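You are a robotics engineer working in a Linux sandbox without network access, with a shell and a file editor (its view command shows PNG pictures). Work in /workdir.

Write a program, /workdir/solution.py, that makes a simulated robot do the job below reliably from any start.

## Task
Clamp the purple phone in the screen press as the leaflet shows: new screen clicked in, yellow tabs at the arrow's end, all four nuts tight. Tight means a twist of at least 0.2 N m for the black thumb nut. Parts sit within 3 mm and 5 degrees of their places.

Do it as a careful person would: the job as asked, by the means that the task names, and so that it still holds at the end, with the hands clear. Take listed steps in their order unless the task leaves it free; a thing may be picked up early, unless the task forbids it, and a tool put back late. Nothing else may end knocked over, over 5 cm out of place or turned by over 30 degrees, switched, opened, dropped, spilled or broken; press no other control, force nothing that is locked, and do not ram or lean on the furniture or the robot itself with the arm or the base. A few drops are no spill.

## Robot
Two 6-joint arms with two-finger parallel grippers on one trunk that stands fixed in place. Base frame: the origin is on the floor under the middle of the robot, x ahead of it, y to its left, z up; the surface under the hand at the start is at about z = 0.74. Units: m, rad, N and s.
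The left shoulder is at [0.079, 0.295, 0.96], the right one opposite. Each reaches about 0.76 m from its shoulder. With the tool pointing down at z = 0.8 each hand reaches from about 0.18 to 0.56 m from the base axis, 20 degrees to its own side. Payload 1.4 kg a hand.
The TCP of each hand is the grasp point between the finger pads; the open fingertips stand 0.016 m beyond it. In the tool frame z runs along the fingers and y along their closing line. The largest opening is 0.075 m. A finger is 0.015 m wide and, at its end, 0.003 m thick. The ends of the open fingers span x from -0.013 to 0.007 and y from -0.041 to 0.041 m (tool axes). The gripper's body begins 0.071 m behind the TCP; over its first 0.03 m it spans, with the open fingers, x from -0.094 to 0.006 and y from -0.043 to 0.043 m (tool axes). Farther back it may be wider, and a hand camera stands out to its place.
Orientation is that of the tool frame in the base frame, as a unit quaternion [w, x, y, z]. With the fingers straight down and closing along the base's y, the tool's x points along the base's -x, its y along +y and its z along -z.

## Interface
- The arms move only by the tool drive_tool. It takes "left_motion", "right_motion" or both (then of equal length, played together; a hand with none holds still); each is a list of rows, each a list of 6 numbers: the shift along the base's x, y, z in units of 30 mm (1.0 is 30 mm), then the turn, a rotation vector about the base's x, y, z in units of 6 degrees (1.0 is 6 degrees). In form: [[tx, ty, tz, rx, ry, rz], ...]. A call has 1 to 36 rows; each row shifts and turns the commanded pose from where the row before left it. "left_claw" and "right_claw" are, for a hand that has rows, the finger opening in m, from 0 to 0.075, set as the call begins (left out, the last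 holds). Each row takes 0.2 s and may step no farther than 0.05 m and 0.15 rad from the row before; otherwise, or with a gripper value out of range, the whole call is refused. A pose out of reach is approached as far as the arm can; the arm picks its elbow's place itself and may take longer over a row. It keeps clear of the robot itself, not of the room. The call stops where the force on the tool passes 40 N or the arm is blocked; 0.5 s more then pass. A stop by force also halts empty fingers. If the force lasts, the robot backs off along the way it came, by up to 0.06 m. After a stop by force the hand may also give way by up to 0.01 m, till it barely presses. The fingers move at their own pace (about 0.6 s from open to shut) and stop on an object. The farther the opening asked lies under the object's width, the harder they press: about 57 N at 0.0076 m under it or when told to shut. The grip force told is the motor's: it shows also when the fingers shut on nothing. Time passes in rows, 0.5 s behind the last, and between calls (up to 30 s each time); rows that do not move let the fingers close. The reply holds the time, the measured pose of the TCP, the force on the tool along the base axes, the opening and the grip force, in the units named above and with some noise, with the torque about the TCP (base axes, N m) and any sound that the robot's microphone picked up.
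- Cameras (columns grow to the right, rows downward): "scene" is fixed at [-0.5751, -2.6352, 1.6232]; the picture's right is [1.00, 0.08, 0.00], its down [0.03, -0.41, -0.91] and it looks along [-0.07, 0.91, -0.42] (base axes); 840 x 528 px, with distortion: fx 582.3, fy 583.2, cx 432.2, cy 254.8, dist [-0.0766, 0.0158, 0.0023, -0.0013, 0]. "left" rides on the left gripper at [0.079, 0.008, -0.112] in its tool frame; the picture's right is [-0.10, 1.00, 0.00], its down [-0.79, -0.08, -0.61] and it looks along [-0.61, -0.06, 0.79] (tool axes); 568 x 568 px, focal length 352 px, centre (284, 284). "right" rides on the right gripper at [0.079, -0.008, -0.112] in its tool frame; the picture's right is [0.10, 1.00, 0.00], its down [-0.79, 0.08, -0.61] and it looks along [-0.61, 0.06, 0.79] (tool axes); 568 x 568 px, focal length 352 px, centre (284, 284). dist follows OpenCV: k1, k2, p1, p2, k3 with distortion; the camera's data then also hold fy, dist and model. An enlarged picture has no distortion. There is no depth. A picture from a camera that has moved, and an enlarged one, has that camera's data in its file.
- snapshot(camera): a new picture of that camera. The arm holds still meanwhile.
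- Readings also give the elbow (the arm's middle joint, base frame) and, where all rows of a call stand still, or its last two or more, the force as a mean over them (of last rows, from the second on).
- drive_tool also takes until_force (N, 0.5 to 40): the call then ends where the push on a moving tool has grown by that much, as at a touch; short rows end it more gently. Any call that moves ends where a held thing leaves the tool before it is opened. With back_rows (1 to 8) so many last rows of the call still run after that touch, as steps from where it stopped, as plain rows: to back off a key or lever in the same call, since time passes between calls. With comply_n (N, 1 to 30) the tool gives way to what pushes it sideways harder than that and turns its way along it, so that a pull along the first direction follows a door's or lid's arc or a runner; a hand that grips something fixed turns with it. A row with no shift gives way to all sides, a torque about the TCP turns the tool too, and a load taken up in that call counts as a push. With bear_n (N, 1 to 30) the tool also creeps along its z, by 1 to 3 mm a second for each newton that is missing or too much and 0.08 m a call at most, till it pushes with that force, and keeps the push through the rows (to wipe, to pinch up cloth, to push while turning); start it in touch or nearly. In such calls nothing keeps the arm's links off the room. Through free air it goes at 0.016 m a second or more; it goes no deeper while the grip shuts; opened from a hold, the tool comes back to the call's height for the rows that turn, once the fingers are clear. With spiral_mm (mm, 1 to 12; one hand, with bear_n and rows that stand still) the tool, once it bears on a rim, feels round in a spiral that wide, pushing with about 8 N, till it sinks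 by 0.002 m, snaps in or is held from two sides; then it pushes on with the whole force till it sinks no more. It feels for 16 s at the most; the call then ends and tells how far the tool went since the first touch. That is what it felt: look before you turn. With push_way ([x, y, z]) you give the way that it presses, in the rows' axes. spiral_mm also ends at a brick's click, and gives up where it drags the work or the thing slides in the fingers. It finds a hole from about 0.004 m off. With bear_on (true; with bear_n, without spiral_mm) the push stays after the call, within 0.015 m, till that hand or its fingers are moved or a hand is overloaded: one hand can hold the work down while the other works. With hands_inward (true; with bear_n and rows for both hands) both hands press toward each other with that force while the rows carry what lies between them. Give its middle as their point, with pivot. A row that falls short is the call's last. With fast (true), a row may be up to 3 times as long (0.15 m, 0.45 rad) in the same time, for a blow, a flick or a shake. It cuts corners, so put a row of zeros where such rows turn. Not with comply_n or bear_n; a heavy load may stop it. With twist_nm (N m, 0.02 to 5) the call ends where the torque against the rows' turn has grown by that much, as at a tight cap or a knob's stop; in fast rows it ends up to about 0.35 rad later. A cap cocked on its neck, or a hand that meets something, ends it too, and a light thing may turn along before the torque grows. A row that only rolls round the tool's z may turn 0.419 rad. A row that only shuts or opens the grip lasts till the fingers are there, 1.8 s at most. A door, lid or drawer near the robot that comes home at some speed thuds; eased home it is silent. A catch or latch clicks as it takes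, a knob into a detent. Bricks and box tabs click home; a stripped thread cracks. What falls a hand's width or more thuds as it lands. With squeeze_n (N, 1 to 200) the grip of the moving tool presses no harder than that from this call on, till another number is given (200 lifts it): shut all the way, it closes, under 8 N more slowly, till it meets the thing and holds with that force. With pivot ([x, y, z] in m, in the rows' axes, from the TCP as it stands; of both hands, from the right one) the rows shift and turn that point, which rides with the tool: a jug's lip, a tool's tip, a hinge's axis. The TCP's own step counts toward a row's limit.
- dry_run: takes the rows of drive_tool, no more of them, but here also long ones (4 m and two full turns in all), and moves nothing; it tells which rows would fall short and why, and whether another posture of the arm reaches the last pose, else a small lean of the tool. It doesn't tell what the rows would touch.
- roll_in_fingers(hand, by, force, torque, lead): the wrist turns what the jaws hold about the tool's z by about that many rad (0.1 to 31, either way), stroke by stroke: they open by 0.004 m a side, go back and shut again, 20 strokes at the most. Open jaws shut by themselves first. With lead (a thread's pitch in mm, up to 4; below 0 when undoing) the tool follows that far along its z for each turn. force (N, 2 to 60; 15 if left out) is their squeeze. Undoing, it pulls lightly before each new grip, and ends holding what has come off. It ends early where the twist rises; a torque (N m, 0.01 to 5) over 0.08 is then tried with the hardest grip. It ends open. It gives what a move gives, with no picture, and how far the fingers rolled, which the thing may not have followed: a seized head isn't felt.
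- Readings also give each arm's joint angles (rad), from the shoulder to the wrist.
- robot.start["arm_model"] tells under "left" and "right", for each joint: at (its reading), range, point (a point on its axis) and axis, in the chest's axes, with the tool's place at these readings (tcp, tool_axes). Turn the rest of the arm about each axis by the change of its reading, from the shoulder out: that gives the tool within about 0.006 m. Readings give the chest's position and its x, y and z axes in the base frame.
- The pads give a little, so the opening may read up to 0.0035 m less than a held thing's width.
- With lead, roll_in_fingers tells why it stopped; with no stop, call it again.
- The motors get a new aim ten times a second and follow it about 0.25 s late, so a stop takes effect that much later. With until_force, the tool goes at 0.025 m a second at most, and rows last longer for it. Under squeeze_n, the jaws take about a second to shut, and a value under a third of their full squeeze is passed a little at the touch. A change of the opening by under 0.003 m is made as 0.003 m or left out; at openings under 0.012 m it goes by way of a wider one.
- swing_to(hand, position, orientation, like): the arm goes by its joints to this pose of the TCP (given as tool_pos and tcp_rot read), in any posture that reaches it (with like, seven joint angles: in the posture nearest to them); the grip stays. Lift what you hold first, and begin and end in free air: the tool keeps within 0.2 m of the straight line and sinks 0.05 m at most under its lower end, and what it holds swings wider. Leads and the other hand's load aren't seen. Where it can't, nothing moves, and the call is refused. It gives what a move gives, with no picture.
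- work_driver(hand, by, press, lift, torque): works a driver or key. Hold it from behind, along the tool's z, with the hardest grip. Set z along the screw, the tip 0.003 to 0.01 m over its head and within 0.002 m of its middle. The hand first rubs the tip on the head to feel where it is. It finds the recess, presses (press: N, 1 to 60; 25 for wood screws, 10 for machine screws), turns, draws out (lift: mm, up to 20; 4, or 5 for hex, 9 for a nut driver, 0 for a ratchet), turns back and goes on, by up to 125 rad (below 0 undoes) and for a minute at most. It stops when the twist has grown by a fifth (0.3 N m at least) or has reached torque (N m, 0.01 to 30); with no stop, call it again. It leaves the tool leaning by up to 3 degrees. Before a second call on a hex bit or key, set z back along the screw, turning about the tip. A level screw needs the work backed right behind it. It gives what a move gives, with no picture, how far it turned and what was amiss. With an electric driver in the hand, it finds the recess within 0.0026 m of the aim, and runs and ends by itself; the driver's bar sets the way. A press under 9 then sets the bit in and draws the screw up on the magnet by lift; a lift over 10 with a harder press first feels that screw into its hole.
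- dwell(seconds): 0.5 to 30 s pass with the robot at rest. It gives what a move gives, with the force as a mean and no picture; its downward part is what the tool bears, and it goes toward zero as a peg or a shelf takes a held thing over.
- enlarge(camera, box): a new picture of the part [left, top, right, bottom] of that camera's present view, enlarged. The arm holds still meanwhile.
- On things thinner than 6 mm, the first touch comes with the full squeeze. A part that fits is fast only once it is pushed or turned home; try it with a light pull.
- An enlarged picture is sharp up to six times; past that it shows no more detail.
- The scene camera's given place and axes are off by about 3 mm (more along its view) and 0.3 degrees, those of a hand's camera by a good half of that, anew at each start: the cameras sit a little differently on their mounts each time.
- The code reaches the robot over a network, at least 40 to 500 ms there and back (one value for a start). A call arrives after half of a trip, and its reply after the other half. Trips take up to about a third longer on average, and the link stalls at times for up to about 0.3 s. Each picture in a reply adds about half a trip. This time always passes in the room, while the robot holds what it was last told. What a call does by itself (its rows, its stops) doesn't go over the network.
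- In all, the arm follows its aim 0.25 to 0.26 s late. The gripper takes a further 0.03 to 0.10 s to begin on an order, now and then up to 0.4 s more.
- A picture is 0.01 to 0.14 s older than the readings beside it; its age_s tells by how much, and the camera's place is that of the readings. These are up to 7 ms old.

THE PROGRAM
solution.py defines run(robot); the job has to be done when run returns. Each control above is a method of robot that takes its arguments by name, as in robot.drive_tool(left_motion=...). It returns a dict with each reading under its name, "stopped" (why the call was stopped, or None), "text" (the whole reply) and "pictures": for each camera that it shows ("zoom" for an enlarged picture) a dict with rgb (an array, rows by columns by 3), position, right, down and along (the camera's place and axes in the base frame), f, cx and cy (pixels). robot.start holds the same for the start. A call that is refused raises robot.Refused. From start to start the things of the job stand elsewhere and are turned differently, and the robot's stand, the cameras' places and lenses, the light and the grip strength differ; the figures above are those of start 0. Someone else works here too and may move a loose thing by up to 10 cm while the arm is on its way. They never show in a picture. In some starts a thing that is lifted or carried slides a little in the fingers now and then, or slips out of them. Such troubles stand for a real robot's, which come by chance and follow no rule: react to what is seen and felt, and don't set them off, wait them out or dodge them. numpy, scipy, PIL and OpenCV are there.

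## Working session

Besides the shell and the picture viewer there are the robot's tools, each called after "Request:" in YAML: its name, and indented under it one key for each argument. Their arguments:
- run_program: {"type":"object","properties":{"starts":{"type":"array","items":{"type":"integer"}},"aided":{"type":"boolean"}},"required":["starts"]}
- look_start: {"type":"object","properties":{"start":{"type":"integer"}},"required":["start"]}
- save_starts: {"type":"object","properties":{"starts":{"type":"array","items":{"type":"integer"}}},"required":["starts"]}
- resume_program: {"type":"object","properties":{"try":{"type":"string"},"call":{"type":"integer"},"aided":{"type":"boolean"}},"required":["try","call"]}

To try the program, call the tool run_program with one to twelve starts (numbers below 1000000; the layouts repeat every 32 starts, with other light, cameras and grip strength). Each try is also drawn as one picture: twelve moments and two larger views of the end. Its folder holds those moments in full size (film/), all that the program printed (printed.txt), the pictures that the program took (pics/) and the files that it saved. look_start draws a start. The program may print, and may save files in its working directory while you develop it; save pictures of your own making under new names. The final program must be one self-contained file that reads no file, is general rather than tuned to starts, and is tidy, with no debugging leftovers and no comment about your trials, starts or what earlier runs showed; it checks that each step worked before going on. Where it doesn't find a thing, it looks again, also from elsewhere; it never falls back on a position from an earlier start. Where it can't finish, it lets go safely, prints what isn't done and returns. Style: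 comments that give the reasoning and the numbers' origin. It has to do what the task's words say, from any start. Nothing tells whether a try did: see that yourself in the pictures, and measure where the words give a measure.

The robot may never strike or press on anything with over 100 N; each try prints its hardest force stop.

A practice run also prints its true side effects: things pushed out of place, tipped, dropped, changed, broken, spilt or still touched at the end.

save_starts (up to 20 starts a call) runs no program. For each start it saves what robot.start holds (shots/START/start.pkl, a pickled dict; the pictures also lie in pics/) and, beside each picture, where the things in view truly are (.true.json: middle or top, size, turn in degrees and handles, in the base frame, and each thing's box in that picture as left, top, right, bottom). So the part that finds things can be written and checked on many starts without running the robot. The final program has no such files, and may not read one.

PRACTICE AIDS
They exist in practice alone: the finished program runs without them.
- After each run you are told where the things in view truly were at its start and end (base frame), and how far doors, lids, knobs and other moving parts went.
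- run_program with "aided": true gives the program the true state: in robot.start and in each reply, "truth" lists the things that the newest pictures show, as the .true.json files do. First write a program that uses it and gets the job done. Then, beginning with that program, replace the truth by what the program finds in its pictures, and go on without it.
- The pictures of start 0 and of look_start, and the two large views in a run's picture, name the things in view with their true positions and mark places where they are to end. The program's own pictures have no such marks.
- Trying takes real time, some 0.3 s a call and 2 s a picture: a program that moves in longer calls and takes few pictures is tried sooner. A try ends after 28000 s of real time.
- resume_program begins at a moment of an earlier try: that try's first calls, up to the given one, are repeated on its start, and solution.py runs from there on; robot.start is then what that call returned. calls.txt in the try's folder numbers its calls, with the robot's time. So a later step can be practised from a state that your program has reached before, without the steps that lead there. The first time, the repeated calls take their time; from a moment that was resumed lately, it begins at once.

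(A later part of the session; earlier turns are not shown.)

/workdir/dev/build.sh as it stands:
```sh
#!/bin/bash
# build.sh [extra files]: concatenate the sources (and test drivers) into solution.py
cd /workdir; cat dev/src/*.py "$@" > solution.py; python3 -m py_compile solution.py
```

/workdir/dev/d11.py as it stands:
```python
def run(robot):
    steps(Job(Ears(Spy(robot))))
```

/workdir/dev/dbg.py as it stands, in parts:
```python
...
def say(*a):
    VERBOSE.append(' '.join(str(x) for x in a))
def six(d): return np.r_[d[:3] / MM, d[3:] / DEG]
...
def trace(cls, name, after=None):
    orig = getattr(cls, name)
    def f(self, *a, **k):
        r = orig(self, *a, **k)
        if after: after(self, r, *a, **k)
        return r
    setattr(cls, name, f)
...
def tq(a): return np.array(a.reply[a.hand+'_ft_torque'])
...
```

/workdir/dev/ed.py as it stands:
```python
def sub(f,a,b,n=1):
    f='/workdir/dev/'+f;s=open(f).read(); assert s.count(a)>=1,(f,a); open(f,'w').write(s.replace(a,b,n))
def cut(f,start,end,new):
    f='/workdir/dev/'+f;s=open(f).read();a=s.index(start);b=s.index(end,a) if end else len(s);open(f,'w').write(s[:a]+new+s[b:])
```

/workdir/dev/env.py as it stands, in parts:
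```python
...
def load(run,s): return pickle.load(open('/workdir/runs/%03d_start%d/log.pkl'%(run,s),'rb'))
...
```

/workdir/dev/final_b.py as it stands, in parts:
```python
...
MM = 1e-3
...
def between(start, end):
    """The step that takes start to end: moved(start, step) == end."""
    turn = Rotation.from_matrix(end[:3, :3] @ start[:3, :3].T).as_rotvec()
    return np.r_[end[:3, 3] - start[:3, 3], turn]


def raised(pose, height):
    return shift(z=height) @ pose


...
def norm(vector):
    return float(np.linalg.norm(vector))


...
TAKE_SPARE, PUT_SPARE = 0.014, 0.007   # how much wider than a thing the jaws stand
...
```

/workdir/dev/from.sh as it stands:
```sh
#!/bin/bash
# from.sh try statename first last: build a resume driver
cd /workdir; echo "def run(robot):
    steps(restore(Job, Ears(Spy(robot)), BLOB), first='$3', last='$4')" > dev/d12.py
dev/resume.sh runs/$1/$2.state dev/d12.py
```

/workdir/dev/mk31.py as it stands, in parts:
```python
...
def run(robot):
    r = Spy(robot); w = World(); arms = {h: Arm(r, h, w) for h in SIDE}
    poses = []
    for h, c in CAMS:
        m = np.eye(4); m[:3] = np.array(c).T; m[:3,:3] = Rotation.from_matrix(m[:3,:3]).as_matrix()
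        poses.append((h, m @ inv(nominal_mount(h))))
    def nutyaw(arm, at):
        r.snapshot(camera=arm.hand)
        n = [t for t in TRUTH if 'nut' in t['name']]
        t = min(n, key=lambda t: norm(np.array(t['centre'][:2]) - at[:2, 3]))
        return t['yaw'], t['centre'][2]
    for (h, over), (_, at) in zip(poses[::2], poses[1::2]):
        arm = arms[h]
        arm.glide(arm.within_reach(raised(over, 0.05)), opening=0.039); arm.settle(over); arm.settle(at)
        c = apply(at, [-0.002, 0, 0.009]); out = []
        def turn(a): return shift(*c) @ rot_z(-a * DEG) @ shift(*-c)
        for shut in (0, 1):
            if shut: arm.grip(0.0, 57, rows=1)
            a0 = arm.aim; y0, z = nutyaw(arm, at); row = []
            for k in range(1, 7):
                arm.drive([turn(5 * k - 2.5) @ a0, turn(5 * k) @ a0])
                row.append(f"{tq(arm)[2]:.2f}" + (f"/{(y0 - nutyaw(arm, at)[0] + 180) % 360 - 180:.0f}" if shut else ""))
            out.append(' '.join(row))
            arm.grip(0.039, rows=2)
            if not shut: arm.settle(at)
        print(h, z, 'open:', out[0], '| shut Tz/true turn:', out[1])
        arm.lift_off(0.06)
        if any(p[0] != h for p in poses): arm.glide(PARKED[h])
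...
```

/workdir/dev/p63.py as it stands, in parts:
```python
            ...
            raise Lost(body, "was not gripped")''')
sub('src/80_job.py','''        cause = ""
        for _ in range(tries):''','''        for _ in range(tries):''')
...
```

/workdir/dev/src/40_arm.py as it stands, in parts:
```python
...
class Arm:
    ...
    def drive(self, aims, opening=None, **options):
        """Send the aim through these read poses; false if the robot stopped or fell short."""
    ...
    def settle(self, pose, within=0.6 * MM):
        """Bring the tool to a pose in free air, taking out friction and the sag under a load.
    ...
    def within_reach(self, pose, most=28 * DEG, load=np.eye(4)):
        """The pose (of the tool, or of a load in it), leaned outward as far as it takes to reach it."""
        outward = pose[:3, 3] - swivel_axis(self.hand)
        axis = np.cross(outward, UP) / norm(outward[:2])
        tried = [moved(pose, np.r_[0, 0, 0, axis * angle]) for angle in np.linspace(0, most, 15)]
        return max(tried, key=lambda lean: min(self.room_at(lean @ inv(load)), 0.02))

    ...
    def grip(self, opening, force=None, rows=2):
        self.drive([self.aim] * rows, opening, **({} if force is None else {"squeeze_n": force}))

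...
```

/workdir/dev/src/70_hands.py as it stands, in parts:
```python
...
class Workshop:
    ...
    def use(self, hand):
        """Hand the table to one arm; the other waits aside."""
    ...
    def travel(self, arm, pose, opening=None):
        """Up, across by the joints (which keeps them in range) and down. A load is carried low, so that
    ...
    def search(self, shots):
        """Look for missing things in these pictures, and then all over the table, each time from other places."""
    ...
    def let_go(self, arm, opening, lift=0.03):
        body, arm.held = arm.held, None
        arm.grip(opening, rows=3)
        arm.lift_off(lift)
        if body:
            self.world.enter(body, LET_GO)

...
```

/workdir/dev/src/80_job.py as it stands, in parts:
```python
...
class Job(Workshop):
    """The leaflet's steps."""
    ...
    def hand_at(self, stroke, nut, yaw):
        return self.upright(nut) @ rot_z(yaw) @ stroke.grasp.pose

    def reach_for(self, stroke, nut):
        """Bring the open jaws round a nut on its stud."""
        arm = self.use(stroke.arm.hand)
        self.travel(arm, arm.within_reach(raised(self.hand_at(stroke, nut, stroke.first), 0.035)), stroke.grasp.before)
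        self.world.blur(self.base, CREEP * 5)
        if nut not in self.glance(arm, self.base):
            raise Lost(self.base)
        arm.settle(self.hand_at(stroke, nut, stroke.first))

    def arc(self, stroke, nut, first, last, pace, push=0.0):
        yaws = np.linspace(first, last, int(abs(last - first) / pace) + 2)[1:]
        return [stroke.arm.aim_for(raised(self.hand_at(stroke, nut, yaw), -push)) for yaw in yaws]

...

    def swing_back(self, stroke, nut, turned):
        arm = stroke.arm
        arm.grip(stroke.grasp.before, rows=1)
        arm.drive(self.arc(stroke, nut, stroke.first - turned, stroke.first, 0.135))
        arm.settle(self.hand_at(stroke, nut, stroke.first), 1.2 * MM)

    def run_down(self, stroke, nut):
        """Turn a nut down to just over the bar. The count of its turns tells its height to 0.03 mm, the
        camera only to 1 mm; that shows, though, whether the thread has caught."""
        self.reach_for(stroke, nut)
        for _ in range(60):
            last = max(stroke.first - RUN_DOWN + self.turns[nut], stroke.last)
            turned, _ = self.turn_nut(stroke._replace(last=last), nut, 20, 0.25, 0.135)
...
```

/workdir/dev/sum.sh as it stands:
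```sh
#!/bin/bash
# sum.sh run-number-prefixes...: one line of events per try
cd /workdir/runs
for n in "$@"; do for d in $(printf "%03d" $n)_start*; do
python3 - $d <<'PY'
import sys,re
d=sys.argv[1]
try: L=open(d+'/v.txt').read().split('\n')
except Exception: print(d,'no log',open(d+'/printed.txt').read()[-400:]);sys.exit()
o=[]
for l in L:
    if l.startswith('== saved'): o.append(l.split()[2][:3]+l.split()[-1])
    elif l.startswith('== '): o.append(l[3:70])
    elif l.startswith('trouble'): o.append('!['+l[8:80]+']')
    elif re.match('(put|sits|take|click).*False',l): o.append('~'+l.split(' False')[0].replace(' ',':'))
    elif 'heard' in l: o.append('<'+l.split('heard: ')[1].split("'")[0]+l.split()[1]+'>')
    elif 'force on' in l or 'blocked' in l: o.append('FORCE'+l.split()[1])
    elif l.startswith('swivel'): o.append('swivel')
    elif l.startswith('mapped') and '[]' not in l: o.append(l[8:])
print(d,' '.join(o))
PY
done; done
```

Request:
resume_program:
  try: "071_start42"
  call: 1222
  aided: true

```text
start 42: the program ran to its end; ended at 2945 s after 149 calls; force stops 0; side effects: none; picture: runs/075_start42/film.png
truly, at the start (base frame, m): screen press base middle [0.445, 0.276, 0.775], turned -23.0 degrees; purple phone middle [0.298, 0.569, 0.756], turned -82.0 degrees; yellow cushion pad middle [0.477, 0.593, 0.756], turned -82.0 degrees; pressure plate middle [0.505, 0.027, 0.757], turned -92.0 degrees; blue end stop middle [0.28, 0.337, 0.753], turned 33.0 degrees; red clamp bar middle [0.43, 0.029, 0.757], turned -92.0 degrees; blue end stop middle [0.289, 0.197, 0.753], turned 1.0 degrees; red clamp bar middle [0.375, 0.031, 0.757], turned -92.0 degrees; new black screen middle [0.387, 0.581, 0.753], turned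 -82.0 degrees; black thumb nut middle [0.305, 0.119, 0.753], turned -92.0 degrees; black thumb nut middle [0.228, 0.111, 0.748], turned 176.0 degrees; black thumb nut middle [0.235, -0.001, 0.748], turned -123.0 degrees; black thumb nut middle [0.236, -0.091, 0.748], turned 169.0 degrees; clamp rest middle [0.415, 0.03, 0.746], turned -92.0 degrees; phone rest middle [0.387, 0.581, 0.746], turned -82.0 degrees; leaflet middle [0.7, 0.295, 0.873], turned -91.0 degrees
truly, at the end (base frame, m): screen press base middle [0.445, 0.276, 0.775], turned -23.0 degrees; purple phone middle [0.445, 0.275, 0.766], turned -23.0 degrees; yellow cushion pad middle [0.447, 0.276, 0.774], turned -23.0 degrees; pressure plate middle [0.447, 0.276, 0.783], turned -23.0 degrees; blue end stop middle [0.382, 0.303, 0.769], turned 157.0 degrees; red clamp bar middle [0.479, 0.262, 0.793], turned -113.0 degrees; blue end stop middle [0.508, 0.249, 0.769], turned -23.0 degrees; red clamp bar middle [0.413, 0.29, 0.793], turned -113.0 degrees; new black screen middle [0.445, 0.275, 0.769], turned -23.0 degrees; black thumb nut middle [0.496, 0.304, 0.807], turned 124.0 degrees; black thumb nut middle [0.46, 0.22, 0.806], turned 33.0 degrees; black thumb nut middle [0.43, 0.332, 0.806], turned 69.0 degrees; black thumb nut middle [0.394, 0.248, 0.806], turned -2.0 degrees; leaflet middle [0.7, 0.295, 0.873], turned -91.0 degrees; phone rest middle [0.387, 0.581, 0.746], turned -82.0 degrees; screw stand middle [0.488, -0.44, 0.746], turned -90.0 degrees
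left 0.807 open: 0.03 0.04 0.05 0.07 0.09 0.05 | shut Tz/true turn: 0.47/1 0.54/4 0.51/7 0.54/11 0.51/14 0.50/16
left 0.807 open: 0.06 0.07 0.03 0.05 0.05 0.08 | shut Tz/true turn: 0.24/1 0.34/4 0.32/8 0.38/12 0.39/17 0.47/21
left 0.806 open: 0.06 0.06 0.06 0.08 0.03 0.05 | shut Tz/true turn: 0.24/0 0.29/1 0.38/2 0.48/5 0.51/9 0.48/12
left 0.806 open: 0.03 0.03 0.02 0.03 0.04 0.08 | shut Tz/true turn: 0.37/1 0.31/2 0.21/3 0.34/3 0.42/4 0.47/7
```

```bash
cd /workdir/dev; python3 - <<'E'
s=open('mk31.py').read()
a=s.index("            for k in range(1, 7):"); b=s.index("            out.append")
s=s[:a]+'''            row.append(f"[{tq(arm)[2]:.2f}]")
            for k in range(1, 9 if shut else 4):
                arm.drive([turn(3 * k - 1.5) @ a0, turn(3 * k) @ a0])
                t = (y0 - nutyaw(arm, at)[0] + 180) % 360 - 180 if shut else 0
                row.append(f"{tq(arm)[2]:.2f}" + (f"/{t:.0f}" if shut else ""))
                if t >= 3: break
'''+s[b:]
open('mk31.py','w').write(s)
E
python3 mk31.py 073_start74 0; ./build.sh dev/dbg.py dev/d31.py
```

```text
(no output)
```

Request:
resume_program:
  try: "073_start74"
  call: 888
  aided: true

```text
start 74: the program ran to its end; ended at 2526 s after 104 calls; force stops 0; side effects: none; picture: runs/076_start74/film.png
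truly, at the start (base frame, m): screen press base middle [0.445, 0.276, 0.775], turned -23.0 degrees; purple phone middle [0.298, 0.569, 0.756], turned -82.0 degrees; yellow cushion pad middle [0.477, 0.593, 0.756], turned -82.0 degrees; pressure plate middle [0.505, 0.027, 0.757], turned -92.0 degrees; blue end stop middle [0.28, 0.337, 0.753], turned 33.0 degrees; red clamp bar middle [0.43, 0.029, 0.757], turned -92.0 degrees; blue end stop middle [0.289, 0.197, 0.753], turned 1.0 degrees; red clamp bar middle [0.375, 0.031, 0.757], turned -92.0 degrees; new black screen middle [0.387, 0.581, 0.753], turned -82.0 degrees; black thumb nut middle [0.305, 0.119, 0.753], turned -92.0 degrees; black thumb nut middle [0.228, 0.111, 0.748], turned 176.0 degrees; black thumb nut middle [0.235, -0.001, 0.748], turned -123.0 degrees; black thumb nut middle [0.236, -0.091, 0.748], turned 169.0 degrees; clamp rest middle [0.415, 0.03, 0.746], turned -92.0 degrees; phone rest middle [0.387, 0.581, 0.746], turned -82.0 degrees; leaflet middle [0.7, 0.295, 0.873], turned -91.0 degrees
truly, at the end (base frame, m): screen press base middle [0.445, 0.276, 0.775], turned -23.0 degrees; purple phone middle [0.446, 0.276, 0.766], turned -23.0 degrees; yellow cushion pad middle [0.446, 0.277, 0.774], turned -24.0 degrees; pressure plate middle [0.447, 0.277, 0.783], turned -23.0 degrees; blue end stop middle [0.382, 0.303, 0.769], turned 157.0 degrees; red clamp bar middle [0.478, 0.263, 0.793], turned -114.0 degrees; blue end stop middle [0.509, 0.25, 0.769], turned -23.0 degrees; red clamp bar middle [0.412, 0.29, 0.793], turned -113.0 degrees; black thumb nut middle [0.496, 0.304, 0.807], turned 171.0 degrees; black thumb nut middle [0.46, 0.22, 0.807], turned 88.0 degrees; black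 thumb nut middle [0.43, 0.332, 0.807], turned 120.0 degrees; black thumb nut middle [0.394, 0.248, 0.807], turned 72.0 degrees; leaflet middle [0.7, 0.295, 0.873], turned -91.0 degrees; phone rest middle [0.387, 0.581, 0.746], turned -82.0 degrees; knurled thumb screw middle [0.408, -0.585, 0.783], turned -90.0 degrees; screw stand middle [0.488, -0.44, 0.746], turned -90.0 degrees
left 0.807 open: [0.01] 0.04 0.03 0.02 | shut Tz/true turn: [-0.02] 0.17/0 0.28/0 0.44/1 0.49/3
left 0.807 open: [0.01] 0.00 0.06 0.02 | shut Tz/true turn: [-0.02] 0.26/0 0.36/0 0.44/1 0.48/3
left 0.807 open: [0.03] 0.03 0.05 0.04 | shut Tz/true turn: [0.04] 0.35/1 0.34/1 0.35/2 0.33/2 0.24/2 0.30/2 0.34/3
left 0.807 open: [-0.01] 0.05 0.06 0.01 | shut Tz/true turn: [0.04] 0.33/1 0.51/2 0.51/4
```

```bash
cd /workdir/runs; python3 - <<'E'
import glob,re,pickle
for d in sorted(glob.glob('070_start*')):
    L=open(d+'/v.txt').read().split('\n'); o=[]
    for i,l in enumerate(L):
        if l.startswith("bear 3 {'twist"):
            z0=float(re.search(r' z ([\d.]+)',L[i-1])[1]) if L[i-1].startswith('bear') else 0; z=float(re.search(r' z ([\d.]+)',l)[1])
            F=[float(x) for x in re.search(r'F \[(.*)\]',l)[1].split()]
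            got=re.search(r'got (-?\d+)',L[i+1])[1]
            pics=[int(re.search(r'call (\d+)',x)[1]) for x in L[i-8:i+12] if '[pic' in x]
            o.append(f"dz{z-z0:.0f} Fx{F[0]:.0f} t{got} n{pics[-1]-pics[-2] if len(pics)>1 else 0}")
    print(d[9:],' | '.join(o))
E
sed -n 786,795p 070_start37/v.txt | cut -c1-150
```

```text
31 dz-2 Fx-4 t199 n13 | dz-1 Fx3 t200 n11 | dz-2 Fx5 t199 n11 | dz-1 Fx-2 t199 n6
32 dz-14 Fx-16 t140 n10 | dz-2 Fx1 t200 n11 | dz-3 Fx10 t159 n12 | dz-1 Fx4 t199 n6
33 dz-1 Fx-8 t199 n7 | dz-1 Fx2 t200 n9 | dz-1 Fx-9 t140 n12 | dz2 Fx-6 t130 n12
34 dz-2 Fx-10 t199 n13 | dz-2 Fx1 t199 n7 | dz-1 Fx3 t200 n11 | dz-1 Fx3 t200 n10
35 dz-2 Fx6 t199 n8 | dz-1 Fx2 t200 n9 | dz-1 Fx-8 t199 n13 | dz-1 Fx1 t199 n11
36 dz-1 Fx6 t199 n10 | dz-1 Fx-8 t155 n18 | dz-1 Fx3 t199 n12 | dz-1 Fx3 t199 n6
37 dz-9 Fx11 t159 n7 | dz-2 Fx-4 t199 n8 | dz-0 Fx5 t199 n7 | dz-0 Fx-0 t199 n6
38 dz-1 Fx5 t199 n6 | dz-1 Fx4 t199 n8 | dz-1 Fx2 t199 n11 | dz-1 Fx3 t199 n11
39 dz-1 Fx6 t199 n6 | dz-0 Fx-10 t130 n8 | dz-1 Fx-10 t159 n13 | dz-1 Fx-11 t111 n7
40 dz-1 Fx3 t199 n8 | dz-1 Fx1 t199 n7 | dz-1 Fx4 t199 n7 | dz-1 Fx2 t199 n7
50 dz-2 Fx4 t200 n8 | dz-1 Fx-2 t200 n7 | dz0 Fx1 t145 n13 | dz-1 Fx2 t200 n10
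63 dz-1 Fx-0 t200 n11 | dz-1 Fx5 t200 n6 | dz-1 Fx5 t199 n11 | dz-0 Fx3 t199 n6
== saved nut at call 580
stroke [553.8 160.2 803.2] left yaw -0 pitch 20 lean 0 tip [0.3 0.  5.2] 160
stroke [525.  247.8 803.2] left yaw -0 pitch 10 lean 0 tip [-0.8  0.   5. ] 200
stroke [485.3 137.8 804. ] left yaw -0 pitch -0 lean 0 tip [-2.   0.   4.8] 200
stroke [456.5 225.4 803.6] left yaw -0 pitch -0 lean 0 tip [-2.   0.   4.8] 200
  [pic 181 call 582 t 1356 glance<glance]
caught up base [ 5.7 -2.2  0.  -0.  -0.  -0.2]
   tool [-0.1  0.   0.6 -0.   0.  -0. ] phone:0.88 pad:0.94 base:0.98 bar:0.65 stop:0.81 bar:0.64 nut:0.83 plate:0.66 stop:0.70
  settle left [ 0.1 -0.  -1.1 -0.  -0.   0. ] F [ 2.5 -1.   0.4]
  [pic 182 call 586 t 1366 glance<glance]
```

```bash
cd /workdir/runs/073_start64; python3 - <<'E'
import glob,cv2,numpy as np,json
ims=[cv2.resize(cv2.imread(f'pics/{n}_left.png'),(400,400)) for n in (725,732,775,787)]
cv2.imwrite('/workdir/dev/v.png',np.hstack(ims))
f=sorted(glob.glob('pics/*.png'),key=lambda f:int(f.split('/')[-1].split('_')[0]))
C=[l.split() for l in open('calls.txt')]
S=[i for i,c in enumerate(C) if c[3] in('snapshot','enlarge')]
f=[x for x in f if not x.split('/')[-1].startswith('000')]
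print(len(S),len(f))
m={int(x.split('/')[-1].split('_')[0]):i for x,i in zip(f,S)}
for a,b in ((725,732),(743,756),(768,775),(775,787)):
    print(a,'call',m[a]+1,[round(float(C[i+1][1])-float(C[i][1]),1) for i in range(m[a],m[b])])
for n in (725,732,756,775,787):
    j=json.load(open(f'pics/{n}_left.json'));print(n,j['right'],j['along'])
E
```

```text
256 256
725 call 665 [2.7, 1.3, 5.2, 1.0, 5.0, 2.8, 0.0]
743 call 682 [3.6, 2.7, 2.8, 2.8, 2.8, 2.7, 2.8, 1.8, 4.8, 1.0, 4.7, 2.8, 0.1]
768 call 707 [2.6, 4.8, 1.0, 4.8, 2.7, 0.1]
775 call 713 [3.6, 2.8, 2.8, 2.8, 2.8, 1.8, 4.7, 1.4, 4.9, 2.8, 2.8, 0.1]
725 [-0.9033, 0.411, 0.1231] [0.3534, 0.8753, -0.3299]
732 [-0.8981, 0.4275, 0.1031] [0.382, 0.8747, -0.2986]
756 [-0.9041, 0.4087, 0.1243] [0.3512, 0.8767, -0.3287]
775 [-0.9021, 0.4132, 0.124] [0.3552, 0.8746, -0.33]
787 [-0.8645, 0.4247, 0.2689] [0.3325, 0.8843, -0.3279]
```

View /workdir/dev/v.png

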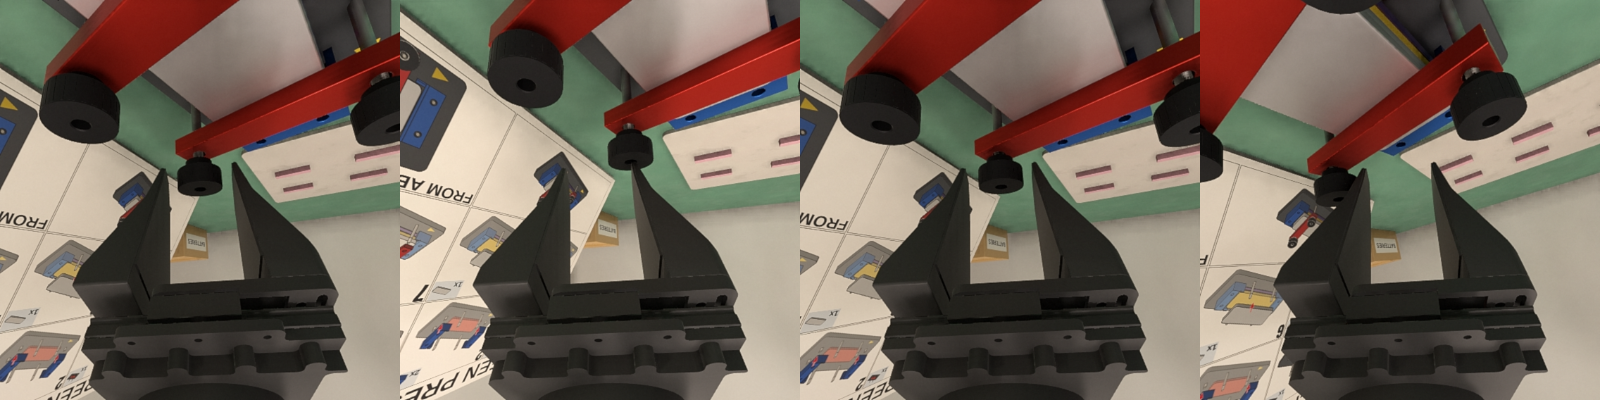

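```bash
cd /workdir/dev; cat > p64.py <<'E'
from ed import *
sub('src/80_job.py','''        arm = self.use(stroke.arm.hand)
        self.travel(arm, arm.within_reach(raised(self.hand_at(stroke, nut, stroke.first), 0.035)), stroke.grasp.before)
''','''        arm = self.use(stroke.arm.hand)
        over = arm.within_reach(raised(self.hand_at(stroke, nut, stroke.first), 0.035))
        self.travel(arm, over, stroke.grasp.before)
        if norm((arm.tool - over)[:2, 3]) > TAKE_SPARE / 3:
            arm.settle(over, 2 * MM)
''')
sub('src/80_job.py','''    def swing_back(self, stroke, nut, turned):
        arm = stroke.arm
        arm.grip(stroke.grasp.before, rows=1)
        arm.drive(self.arc(stroke, nut, stroke.first - turned, stroke.first, 0.135))
        arm.settle(self.hand_at(stroke, nut, stroke.first), 1.2 * MM)
''','''    def swing_back(self, stroke, nut, turned):
        """Back to the stroke's beginning: round the nut, or over its top if the fingers have slid on it."""
        arm, grasp, first, _ = stroke
        astray = norm((arm.tool - self.hand_at(stroke, nut, first - turned))[:3, 3])
        if astray > 0.006 or abs(arm.width - grasp.width) > 0.003:
            self.let_go(arm, grasp.before)
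            self.reach_for(stroke, nut)
        else:
            arm.grip(grasp.before, rows=1)
            arm.drive(self.arc(stroke, nut, first - turned, first, 0.135))
            arm.settle(self.hand_at(stroke, nut, first), 1.2 * MM)
''')
E
python3 p64.py; cat >> dbg.py <<'E'
_sb = Job.swing_back
def swing_back(s, k, nut, turned):
    say('swing astray', (k.arm.tool - s.hand_at(k, nut, k.first - turned))[:3, 3] / MM, 'width', k.arm.width, 'aim-read', six(between(k.arm.reading, k.arm.aim)))
    _sb(s, k, nut, turned)
Job.swing_back = swing_back
E
./build.sh dev/dbg.py dev/d11.py
```

```text
(no output)
```

Request:
run_program:
  starts: [64,37]

```text
start 64: the program ran to its end; ended at 2941 s after 1337 calls; force stops 0; side effects: none; picture: runs/077_start64/film.png
truly, at the start (base frame, m): screen press base middle [0.524, 0.173, 0.775], turned -76.0 degrees; purple phone middle [0.328, 0.431, 0.756], turned -87.0 degrees; yellow cushion pad middle [0.508, 0.441, 0.756], turned -87.0 degrees; pressure plate middle [0.558, -0.112, 0.757], turned -96.0 degrees; blue end stop middle [0.381, 0.167, 0.753], turned -36.0 degrees; red clamp bar middle [0.484, -0.105, 0.757], turned -96.0 degrees; blue end stop middle [0.292, 0.186, 0.753], turned 172.0 degrees; red clamp bar middle [0.429, -0.099, 0.757], turned -96.0 degrees; new black screen middle [0.418, 0.436, 0.753], turned -87.0 degrees; black thumb nut middle [0.363, 0.092, 0.748], turned 56.0 degrees; black thumb nut middle [0.295, -0.012, 0.748], turned -76.0 degrees; black thumb nut middle [0.366, -0.12, 0.753], turned -96.0 degrees; black thumb nut middle [0.278, -0.194, 0.748], turned 166.0 degrees; clamp rest middle [0.469, -0.103, 0.746], turned -96.0 degrees; phone rest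 middle [0.418, 0.436, 0.746], turned -87.0 degrees
truly, at the end (base frame, m): screen press base middle [0.524, 0.173, 0.775], turned -76.0 degrees; purple phone middle [0.525, 0.174, 0.766], turned -76.0 degrees; yellow cushion pad middle [0.524, 0.173, 0.774], turned 104.0 degrees; pressure plate middle [0.524, 0.174, 0.783], turned 104.0 degrees; blue end stop middle [0.541, 0.107, 0.769], turned -77.0 degrees; red clamp bar middle [0.534, 0.138, 0.793], turned -166.0 degrees; blue end stop middle [0.509, 0.24, 0.769], turned 104.0 degrees; red clamp bar middle [0.517, 0.208, 0.793], turned 13.0 degrees; black thumb nut middle [0.578, 0.149, 0.806], turned -55.0 degrees; black thumb nut middle [0.561, 0.219, 0.806], turned -128.0 degrees; black thumb nut middle [0.488, 0.128, 0.806], turned 77.0 degrees; black thumb nut middle [0.471, 0.198, 0.806], turned 7.0 degrees; phone rest middle [0.418, 0.436, 0.746], turned -87.0 degrees; screw stand middle [0.538, -0.54, 0.746], turned -90.0 degrees; knurled thumb screw middle [0.458, -0.685, 0.783], turned -90.0 degrees; yellow rear shell middle [0.458, -0.74, 0.771], turned -90.0 degrees

start 37: the program ran to its end; ended at 2920 s after 1137 calls; force stops 0; side effects: none; picture: runs/077_start37/film.png
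truly, at the start (base frame, m): screen press base middle [0.499, 0.199, 0.775], turned -161.0 degrees; purple phone middle [0.365, 0.443, 0.756], turned -87.0 degrees; yellow cushion pad middle [0.545, 0.453, 0.756], turned -87.0 degrees; pressure plate middle [0.56, -0.103, 0.757], turned -93.0 degrees; blue end stop middle [0.313, 0.156, 0.753], turned -53.0 degrees; red clamp bar middle [0.485, -0.098, 0.757], turned -93.0 degrees; blue end stop middle [0.321, 0.274, 0.753], turned -78.0 degrees; red clamp bar middle [0.43, -0.095, 0.757], turned -93.0 degrees; new black screen middle [0.455, 0.448, 0.753], turned -87.0 degrees; black thumb nut middle [0.327, 0.074, 0.748], turned 14.0 degrees; black thumb nut middle [0.359, -0.07, 0.753], turned 154.0 degrees; black thumb nut middle [0.269, -0.108, 0.748], turned 152.0 degrees; black thumb nut middle [0.323, -0.195, 0.751], turned -56.0 degrees; clamp rest middle [0.47, -0.097, 0.746], turned -93.0 degrees; phone rest middle [0.455, 0.448, 0.746], turned -87.0 degrees
truly, at the end (base frame, m): screen press base middle [0.499, 0.199, 0.775], turned -161.0 degrees; purple phone middle [0.5, 0.199, 0.766], turned -161.0 degrees; yellow cushion pad middle [0.499, 0.199, 0.774], turned -162.0 degrees; pressure plate middle [0.5, 0.199, 0.783], turned -162.0 degrees; blue end stop middle [0.564, 0.221, 0.769], turned 19.0 degrees; red clamp bar middle [0.533, 0.211, 0.793], turned -72.0 degrees; blue end stop middle [0.434, 0.176, 0.769], turned -161.0 degrees; red clamp bar middle [0.466, 0.187, 0.793], turned -71.0 degrees; black thumb nut middle [0.518, 0.254, 0.807], turned -86.0 degrees; black thumb nut middle [0.48, 0.144, 0.807], turned -124.0 degrees; black thumb nut middle [0.45, 0.231, 0.806], turned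 173.0 degrees; phone rest middle [0.455, 0.448, 0.746], turned -87.0 degrees; screw stand middle [0.538, -0.54, 0.746], turned -90.0 degrees; knurled thumb screw middle [0.458, -0.685, 0.783], turned -90.0 degrees; yellow rear shell middle [0.458, -0.74, 0.771], turned -90.0 degrees; rugged cellphone middle [0.458, -0.74, 0.766], turned -90.0 degrees
Setback: the plate slipped out of the fingers.
```

```bash
cd /workdir/runs; ../dev/sum.sh 77; python3 - <<'E'
import re,numpy as np
for d in ('077_start64','077_start37'):
    A=[]
    for l in open(d+'/v.txt'):
        m=re.match(r'swing astray \[(.*?)\] width ([\d.]+) aim-read \[(.*?)\]',l)
        if m: A.append((np.linalg.norm([float(x) for x in m[1].split()]),float(m[2]),l.strip()))
    print(d,len(A),'astray median/max',np.median([a[0] for a in A]).round(1),max(a[0] for a in A).round(1),'width',min(a[1] for a in A),max(a[1] for a in A))
    for a in A:
        if a[0]>4.5: print('   ',a[2][:140])
E
```

```text
077_start37 sur40 bas40 sto133 pho160 scr181 <snap187> cli190 pad213 ![248 the plate slipped out of the fingers] pla292 bar346 ~take:nut ~take:nut ~take:nut nut495 tig1133 DONE 1133 1364
077_start64 sur40 bas40 sto95 pho121 scr162 <snap172> cli175 pad199 pla254 bar302 nut420 <pop718> <snap719> tig1334 DONE 1334 1378
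077_start64 48 astray median/max 2.8 19.0 width 0.0246 0.0252
    swing astray [-11.   -0.4 -11.7] width 0.0252 aim-read [0. 0. 0. 0. 0. 0.]
    swing astray [-11.7   1.7 -13.1] width 0.0248 aim-read [12.4 -1.  11.3 -1.7 -4.  -0.1]
    swing astray [-12.1   0.9 -14.6] width 0.0252 aim-read [12.4 -0.6 12.9 -1.5 -3.7  0.1]
    swing astray [-8.   0.2 -6.8] width 0.0252 aim-read [ 8.4 -0.   5.7 -0.8 -2.3 -0.3]
    swing astray [-11.4   0.8 -13.7] width 0.0248 aim-read [11.8 -0.2 12.1 -1.3 -3.3 -0. ]
    swing astray [-11.5   1.  -10.5] width 0.0252 aim-read [11.8 -0.5  9.1 -0.8 -3.1  0.1]
    swing astray [-12.3  -0.8 -12.7] width 0.0252 aim-read [12.4  0.9 11.2 -0.8 -3.5  0.3]
    swing astray [-10.5   0.6 -11.4] width 0.0248 aim-read [10.8 -0.3 10.  -1.  -3.3 -0.4]
    swing astray [-10.4   0.5 -10.7] width 0.0252 aim-read [10.8 -0.1  9.3 -1.  -2.9 -0.2]
    swing astray [-8.4  0.8 -8.2] width 0.0248 aim-read [ 8.6 -0.5  6.7 -0.8 -2.4 -0.4]
    swing astray [-5.7 -0.5 -5.2] width 0.0252 aim-read [ 5.9  0.6  4.1 -0.8 -1.8  0.1]
    swing astray [-4.6 -0.2 -4.8] width 0.0252 aim-read [ 4.9  0.4  3.7 -0.9 -1.3  0.1]
    swing astray [-9.3  0.5 -9.6] width 0.0248 aim-read [ 9.7  0.1  8.6 -1.1 -2.6 -0.1]
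    swing astray [-12.4   0.4 -13.1] width 0.0252 aim-read [12.5 -0.1 11.8 -1.2 -3.7  0.1]
    swing astray [-7.8 -0.4 -6.4] width 0.0252 aim-read [ 8.   0.6  5.1 -0.3 -2.4 -0.1]
    swing astray [-5.9  0.2 -4.2] width 0.0252 aim-read [ 6.4 -0.   3.3 -0.7 -2.1 -0.5]
    swing astray [-7.2 -0.  -5.7] width 0.0248 aim-read [ 7.6  0.5  4.7 -0.5 -2.4 -0.1]
    swing astray [-4.6 -0.3 -4.5] width 0.025 aim-read [ 4.8  0.7  3.3 -0.5 -1.3 -0.4]
    swing astray [-5.7  0.2 -5.8] width 0.0252 aim-read [ 6.   0.1  4.5 -0.4 -1.9 -0.4]
    swing astray [-6.2 -0.7 -5. ] width 0.0248 aim-read [ 6.4  1.4  3.6 -0.  -1.6 -0.2]
    swing astray [-7.3 -0.6 -7.2] width 0.0252 aim-read [ 7.6  0.9  6.  -0.7 -2.2  0.2]
    swing astray [-7.  -1.  -5.4] width 0.0252 aim-read [ 7.2  1.4  4.1 -0.5 -2.2 -0.2]
077_start37 43 astray median/max 2.3 9.1 width 0.0247 0.0253
    swing astray [-4.4  2.9 -6.4] width 0.0253 aim-read [0. 0. 0. 0. 0. 0.]
    swing astray [-3.3  4.  -2.5] width 0.0248 aim-read [ 3.5 -3.7  1.1 -0.9 -0.8 -0.5]
    swing astray [-5.6  4.  -4.1] width 0.0248 aim-read [ 5.7 -3.8  2.6 -1.3 -1.8 -0.5]
    swing astray [-6.6  4.9 -3.9] width 0.0253 aim-read [ 6.8 -4.7  2.5 -1.4 -1.8 -0.6]
    swing astray [-3.   3.  -4.1] width 0.025 aim-read [ 3.1 -2.8  2.8 -1.2 -0.8 -0.7]
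    swing astray [-4.3  3.1 -2.1] width 0.0248 aim-read [ 4.3 -3.1  0.9 -0.9 -1.1 -0.7]
    swing astray [-5.8  3.  -6.3] width 0.0248 aim-read [ 5.6 -3.4  4.8 -1.5 -1.6 -0.5]
    swing astray [-3.2  2.9 -1.3] width 0.0252 aim-read [ 3.3 -2.7  0.1 -1.  -0.6 -0.6]
    swing astray [-5.4  3.9 -5.3] width 0.0253 aim-read [ 5.4 -3.6  3.8 -1.3 -1.6 -0.6]
    swing astray [-4.1  3.5 -3.8] width 0.0248 aim-read [ 4.1 -3.4  2.5 -1.5 -1.1 -0.6]
    swing astray [-4.7  4.2 -3. ] width 0.025 aim-read [ 4.7 -3.8  1.5 -1.2 -1.3 -0.3]
```

```bash
cd /workdir/runs; grep -n "^stroke" 077_start64/v.txt; n=$(grep -n "swing astray \[-12.1" 077_start64/v.txt | cut -d: -f1); sed -n "$((n-7)),$((n+5))p" 077_start64/v.txt | cut -c1-170
```

```text
575:stroke [584.6 133.6 804.4] left yaw -0 pitch 45 lean 0 tip [2.5 0.  6.5] 140
576:stroke [494.4 115.2 804.3] left yaw -0 pitch 10 lean 0 tip [-0.8  0.   5. ] 200
577:stroke [570.1 204.2 804.5] left yaw -0 pitch 35 lean 0 tip [1.7 0.  5.9] 160
578:stroke [479.9 185.6 804.4] left yaw -0 pitch -0 lean 0 tip [-2.   0.   4.8] 200
   tool [ 0.1  0.1  0.4 -0.  -0.   0. ] stop:1.00 bar:0.97 bar:0.97 stop:1.00 nut:0.98 plate:0.94
  settle left [-0.4 -0.3 -0.4  0.5  0.1 -0.2] F [ 5.2 -3.2 -1.5]
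  [pic 135 call 459 t 903 glance<glance]
   tool [-0.4 -0.3 -0.9 -0.   0.1 -0. ] stop:0.90 bar:0.96 bar:1.00 nut:0.90 plate:0.96
  settle left [ 0.6 -0.5 -0.8  0.1  0.1  0.1] F [ 2.5 -0.5  0.1]
  grip left 0.0 -> 0.0252 16.8 F [-10.5   6.2  -0.4]
turn 0 h 4.55 sup 0.90 tw 0.25 got 140 False Tz 0.07 count 419 err  F [ -7.3  -3.  -10.6]
swing astray [-12.1   0.9 -14.6] width 0.0252 aim-read [12.4 -0.6 12.9 -1.5 -3.7  0.1]
  grip left 0.039 -> 0.0393 0.1 F [ 6.5  0.  -0.2]
  [pic 136 call 473 t 940 glance<glance]
   tool [-0.2 -0.   0.3  0.   0.  -0. ] stop:0.89 bar:1.00 bar:0.98 stop:0.96 nut:0.98 plate:0.97
  settle left [ 0.4 -0.3  0.8  0.2 -0.   0.1] F [-3.   2.2  0.8]
  [pic 137 call 483 t 966 glance<glance]
```

```bash
cd /workdir/dev; sed -n 459,474p ../runs/077_start64/calls.txt | tr '\n' ';'; cat > d32.py <<'E'
def run(robot):
    def show(r): print(r['time_s'], r['left_tool_pos'], r['left_force'], r['left_grip_width'], r['left_joint angles'])
    show(robot.start)
    p = robot.snapshot(camera='left'); show(p)
    cv2.imwrite('a.png', p['pictures']['left']['rgb'][..., ::-1])
    show(robot.dwell(seconds=2))
    show(robot.drive_tool(left_motion=[[0] * 6] * 4, left_claw=0.039))
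    p = robot.snapshot(camera='left'); show(p)
    cv2.imwrite('b.png', p['pictures']['left']['rgb'][..., ::-1])
E
./build.sh dev/d32.py
```

```text
459 903.3 s snapshot;460 907.1 s drive_tool;461 909.9 s drive_tool;462 912.6 s drive_tool;463 915.4 s drive_tool;464 918.2 s drive_tool;465 921.0 s drive_tool;466 923.8 s drive_tool;467 925.7 s drive_tool;468 930.0 s drive_tool;469 931.4 s drive_tool;470 933.2 s drive_tool;471 938.7 s drive_tool;472 939.5 s drive_tool;473 939.5 s snapshot;474 943.2 s drive_tool;
```

Request:
resume_program:
  try: "077_start64"
  call: 468

```text
start 64: the program crashed; ended at 930 s after 1 calls; force stops 0; side effects: press nut is still touched; picture: runs/078_start64/film.png
truly, at the start (base frame, m): screen press base middle [0.524, 0.173, 0.775], turned -76.0 degrees; purple phone middle [0.328, 0.431, 0.756], turned -87.0 degrees; yellow cushion pad middle [0.508, 0.441, 0.756], turned -87.0 degrees; pressure plate middle [0.558, -0.112, 0.757], turned -96.0 degrees; blue end stop middle [0.381, 0.167, 0.753], turned -36.0 degrees; red clamp bar middle [0.484, -0.105, 0.757], turned -96.0 degrees; blue end stop middle [0.292, 0.186, 0.753], turned 172.0 degrees; red clamp bar middle [0.429, -0.099, 0.757], turned -96.0 degrees; new black screen middle [0.418, 0.436, 0.753], turned -87.0 degrees; black thumb nut middle [0.363, 0.092, 0.748], turned 56.0 degrees; black thumb nut middle [0.295, -0.012, 0.748], turned -76.0 degrees; black thumb nut middle [0.366, -0.12, 0.753], turned -96.0 degrees; black thumb nut middle [0.278, -0.194, 0.748], turned 166.0 degrees; clamp rest middle [0.469, -0.103, 0.746], turned -96.0 degrees; phone rest middle [0.418, 0.436, 0.746], turned -87.0 degrees
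truly, at the end (base frame, m): screen press base middle [0.524, 0.173, 0.775], turned -76.0 degrees; purple phone middle [0.525, 0.173, 0.766], turned -76.0 degrees; yellow cushion pad middle [0.524, 0.173, 0.775], turned 104.0 degrees; pressure plate middle [0.524, 0.175, 0.783], turned 104.0 degrees; blue end stop middle [0.541, 0.107, 0.769], turned -77.0 degrees; red clamp bar middle [0.533, 0.139, 0.794], turned -167.0 degrees; red clamp bar middle [0.515, 0.208, 0.793], turned 13.0 degrees; new black screen middle [0.525, 0.173, 0.769], turned -76.0 degrees; black thumb nut middle [0.578, 0.149, 0.812], turned 58.0 degrees; black thumb nut middle [0.561, 0.219, 0.813], turned 27.0 degrees; black thumb nut middle [0.488, 0.127, 0.813], turned -116.0 degrees; black thumb nut middle [0.471, 0.197, 0.813], turned 179.0 degrees; leaflet middle [0.753, 0.231, 0.873], turned -89.0 degrees; clamp rest middle [0.469, -0.103, 0.746], turned -96.0 degrees; phone rest middle [0.418, 0.436, 0.746], turned -87.0 degrees; screw stand middle [0.538, -0.54, 0.746], turned -90.0 degrees
930.0 [0.5691, 0.1594, 0.8055] [-7.2, -4.0, -11.5] 0.0252 [0.108, 1.229, 0.0, 0.66, 1.204, 0.799, -1.34]
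Traceback (most recent call last):
  File "solution.py", line 2420, in run
    p = robot.snapshot(camera='left'); show(p)
                                       ~~~~^^^
  File "solution.py", line 2418, in show
    def show(r): print(r['time_s'], r['left_tool_pos'], r['left_force'], r['left_grip_width'], r['left_joint angles'])
                       ~^^^^^^^^^^
KeyError: 'time_s'
```

```bash
cd /workdir/runs/078_start64; python3 -c "
import cv2,numpy as np
cv2.imwrite('/workdir/dev/v.png',np.hstack([cv2.imread(f)[60:400] for f in ('a.png','b.png')]))"
```

```text
[ WARN:0@0.012] global loadsave.cpp:275 findDecoder imread_('a.png'): can't open/read file: check file path/integrity
Traceback (most recent call last):
  File "<string>", line 3, in <module>
    cv2.imwrite('/workdir/dev/v.png',np.hstack([cv2.imread(f)[60:400] for f in ('a.png','b.png')]))
                                                ~~~~~~~~~~~~~^^^^^^^^
TypeError: 'NoneType' object is not subscriptable
```

View /workdir/dev/v.png

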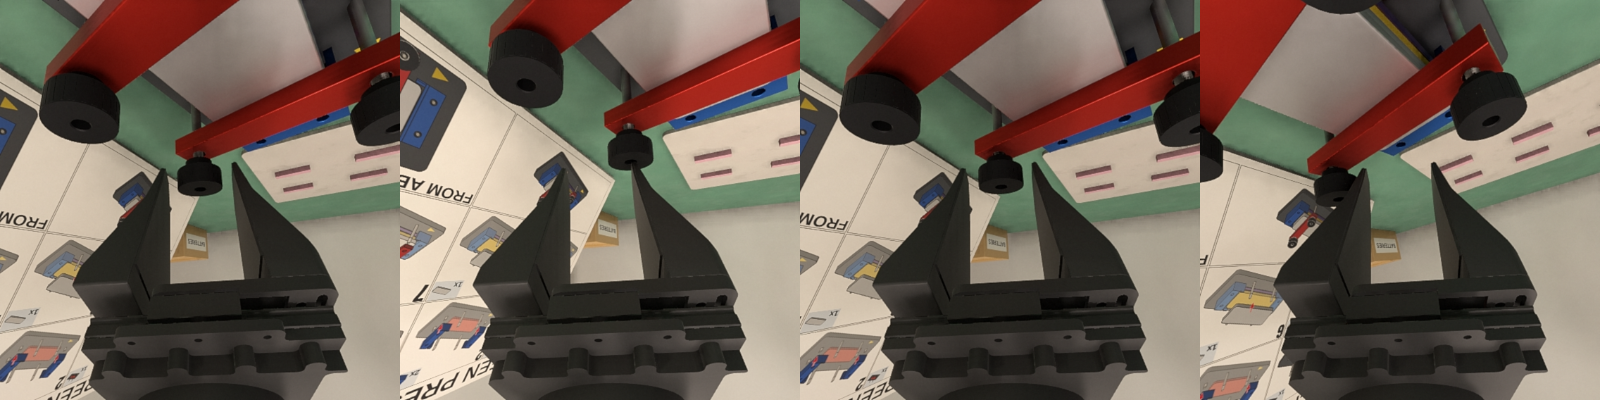

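```bash
cd /workdir/dev; sed -i 's/; show(p)//' d32.py; ./build.sh dev/d32.py
```

```text
(no output)
```

Request:
resume_program:
  try: "077_start64"
  call: 468

```text
start 64: the program ran to its end; ended at 935 s after 4 calls; force stops 0; side effects: none; picture: runs/079_start64/film.png
truly, at the start (base frame, m): screen press base middle [0.524, 0.173, 0.775], turned -76.0 degrees; purple phone middle [0.328, 0.431, 0.756], turned -87.0 degrees; yellow cushion pad middle [0.508, 0.441, 0.756], turned -87.0 degrees; pressure plate middle [0.558, -0.112, 0.757], turned -96.0 degrees; blue end stop middle [0.381, 0.167, 0.753], turned -36.0 degrees; red clamp bar middle [0.484, -0.105, 0.757], turned -96.0 degrees; blue end stop middle [0.292, 0.186, 0.753], turned 172.0 degrees; red clamp bar middle [0.429, -0.099, 0.757], turned -96.0 degrees; new black screen middle [0.418, 0.436, 0.753], turned -87.0 degrees; black thumb nut middle [0.363, 0.092, 0.748], turned 56.0 degrees; black thumb nut middle [0.295, -0.012, 0.748], turned -76.0 degrees; black thumb nut middle [0.366, -0.12, 0.753], turned -96.0 degrees; black thumb nut middle [0.278, -0.194, 0.748], turned 166.0 degrees; clamp rest middle [0.469, -0.103, 0.746], turned -96.0 degrees; phone rest middle [0.418, 0.436, 0.746], turned -87.0 degrees
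truly, at the end (base frame, m): screen press base middle [0.524, 0.173, 0.775], turned -76.0 degrees; purple phone middle [0.525, 0.173, 0.766], turned -76.0 degrees; yellow cushion pad middle [0.524, 0.173, 0.775], turned 104.0 degrees; pressure plate middle [0.524, 0.175, 0.783], turned 104.0 degrees; blue end stop middle [0.541, 0.107, 0.769], turned -77.0 degrees; red clamp bar middle [0.533, 0.139, 0.793], turned -167.0 degrees; blue end stop middle [0.509, 0.24, 0.769], turned 104.0 degrees; red clamp bar middle [0.515, 0.208, 0.793], turned 13.0 degrees; new black screen middle [0.525, 0.173, 0.769], turned -76.0 degrees; black thumb nut middle [0.578, 0.149, 0.812], turned 58.0 degrees; black thumb nut middle [0.561, 0.219, 0.813], turned 27.0 degrees; black thumb nut middle [0.488, 0.127, 0.813], turned -116.0 degrees; black thumb nut middle [0.471, 0.197, 0.813], turned 179.0 degrees; leaflet middle [0.753, 0.231, 0.873], turned -89.0 degrees; clamp rest middle [0.469, -0.103, 0.746], turned -96.0 degrees; phone rest middle [0.418, 0.436, 0.746], turned -87.0 degrees
930.0 [0.5691, 0.1594, 0.8055] [-7.2, -4.0, -11.5] 0.0252 [0.108, 1.229, 0.0, 0.66, 1.204, 0.799, -1.34]
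932.8 [0.5825, 0.1571, 0.8191] [9.8, -0.5, 0.4] 0.0252 [0.101, 1.211, 0.0, 0.653, 1.164, 0.773, -1.34]
935.2 [0.5825, 0.1566, 0.8192] [2.3, -0.3, 0.3] 0.0391 [0.103, 1.213, 0.0, 0.649, 1.164, 0.773, -1.339]
```

```bash
cd /workdir/dev; ./build.sh; cd /workdir/runs/079_start64; python3 -c "
import cv2,numpy as np
cv2.imwrite('/workdir/dev/v.png',cv2.resize(np.hstack([cv2.imread(f)[130:370,140:430] for f in ('a.png','b.png')]),None,fx=2,fy=2))"
```

```text
(no output)
```

View /workdir/dev/v.png

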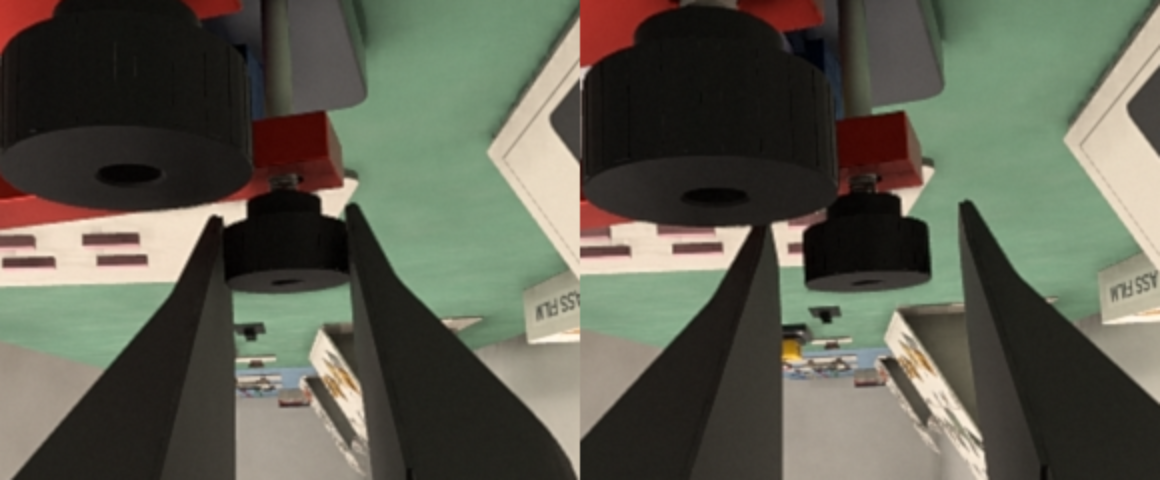

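```bash
cd /workdir/dev; cat > p65.py <<'E'
from ed import *
sub('src/80_job.py','''        astray = norm((arm.tool - self.hand_at(stroke, nut, first - turned))[:3, 3])
        if astray > 0.006 or abs(arm.width - grasp.width) > 0.003:
''','''        on_nut = self.hand_at(stroke, nut, first - turned)
        if norm((arm.tool - on_nut)[:3, 3]) > 0.005:
            # After a stroke far out the motors sway on by up to 20 mm, which takes two seconds to die down.
            arm.drive([arm.aim] * 10)
            arm.aim = arm.reading
        if norm((arm.tool - on_nut)[:3, 3]) > 0.006 or abs(arm.width - grasp.width) > 0.003:
''')
E
python3 p65.py; cat >> dbg.py <<'E'
trace(Job, 'reach_for', lambda s, r, *a: say('reach_for'))
E
./from.sh 077_start64 nut tighten tighten
```

```text
call 420
```

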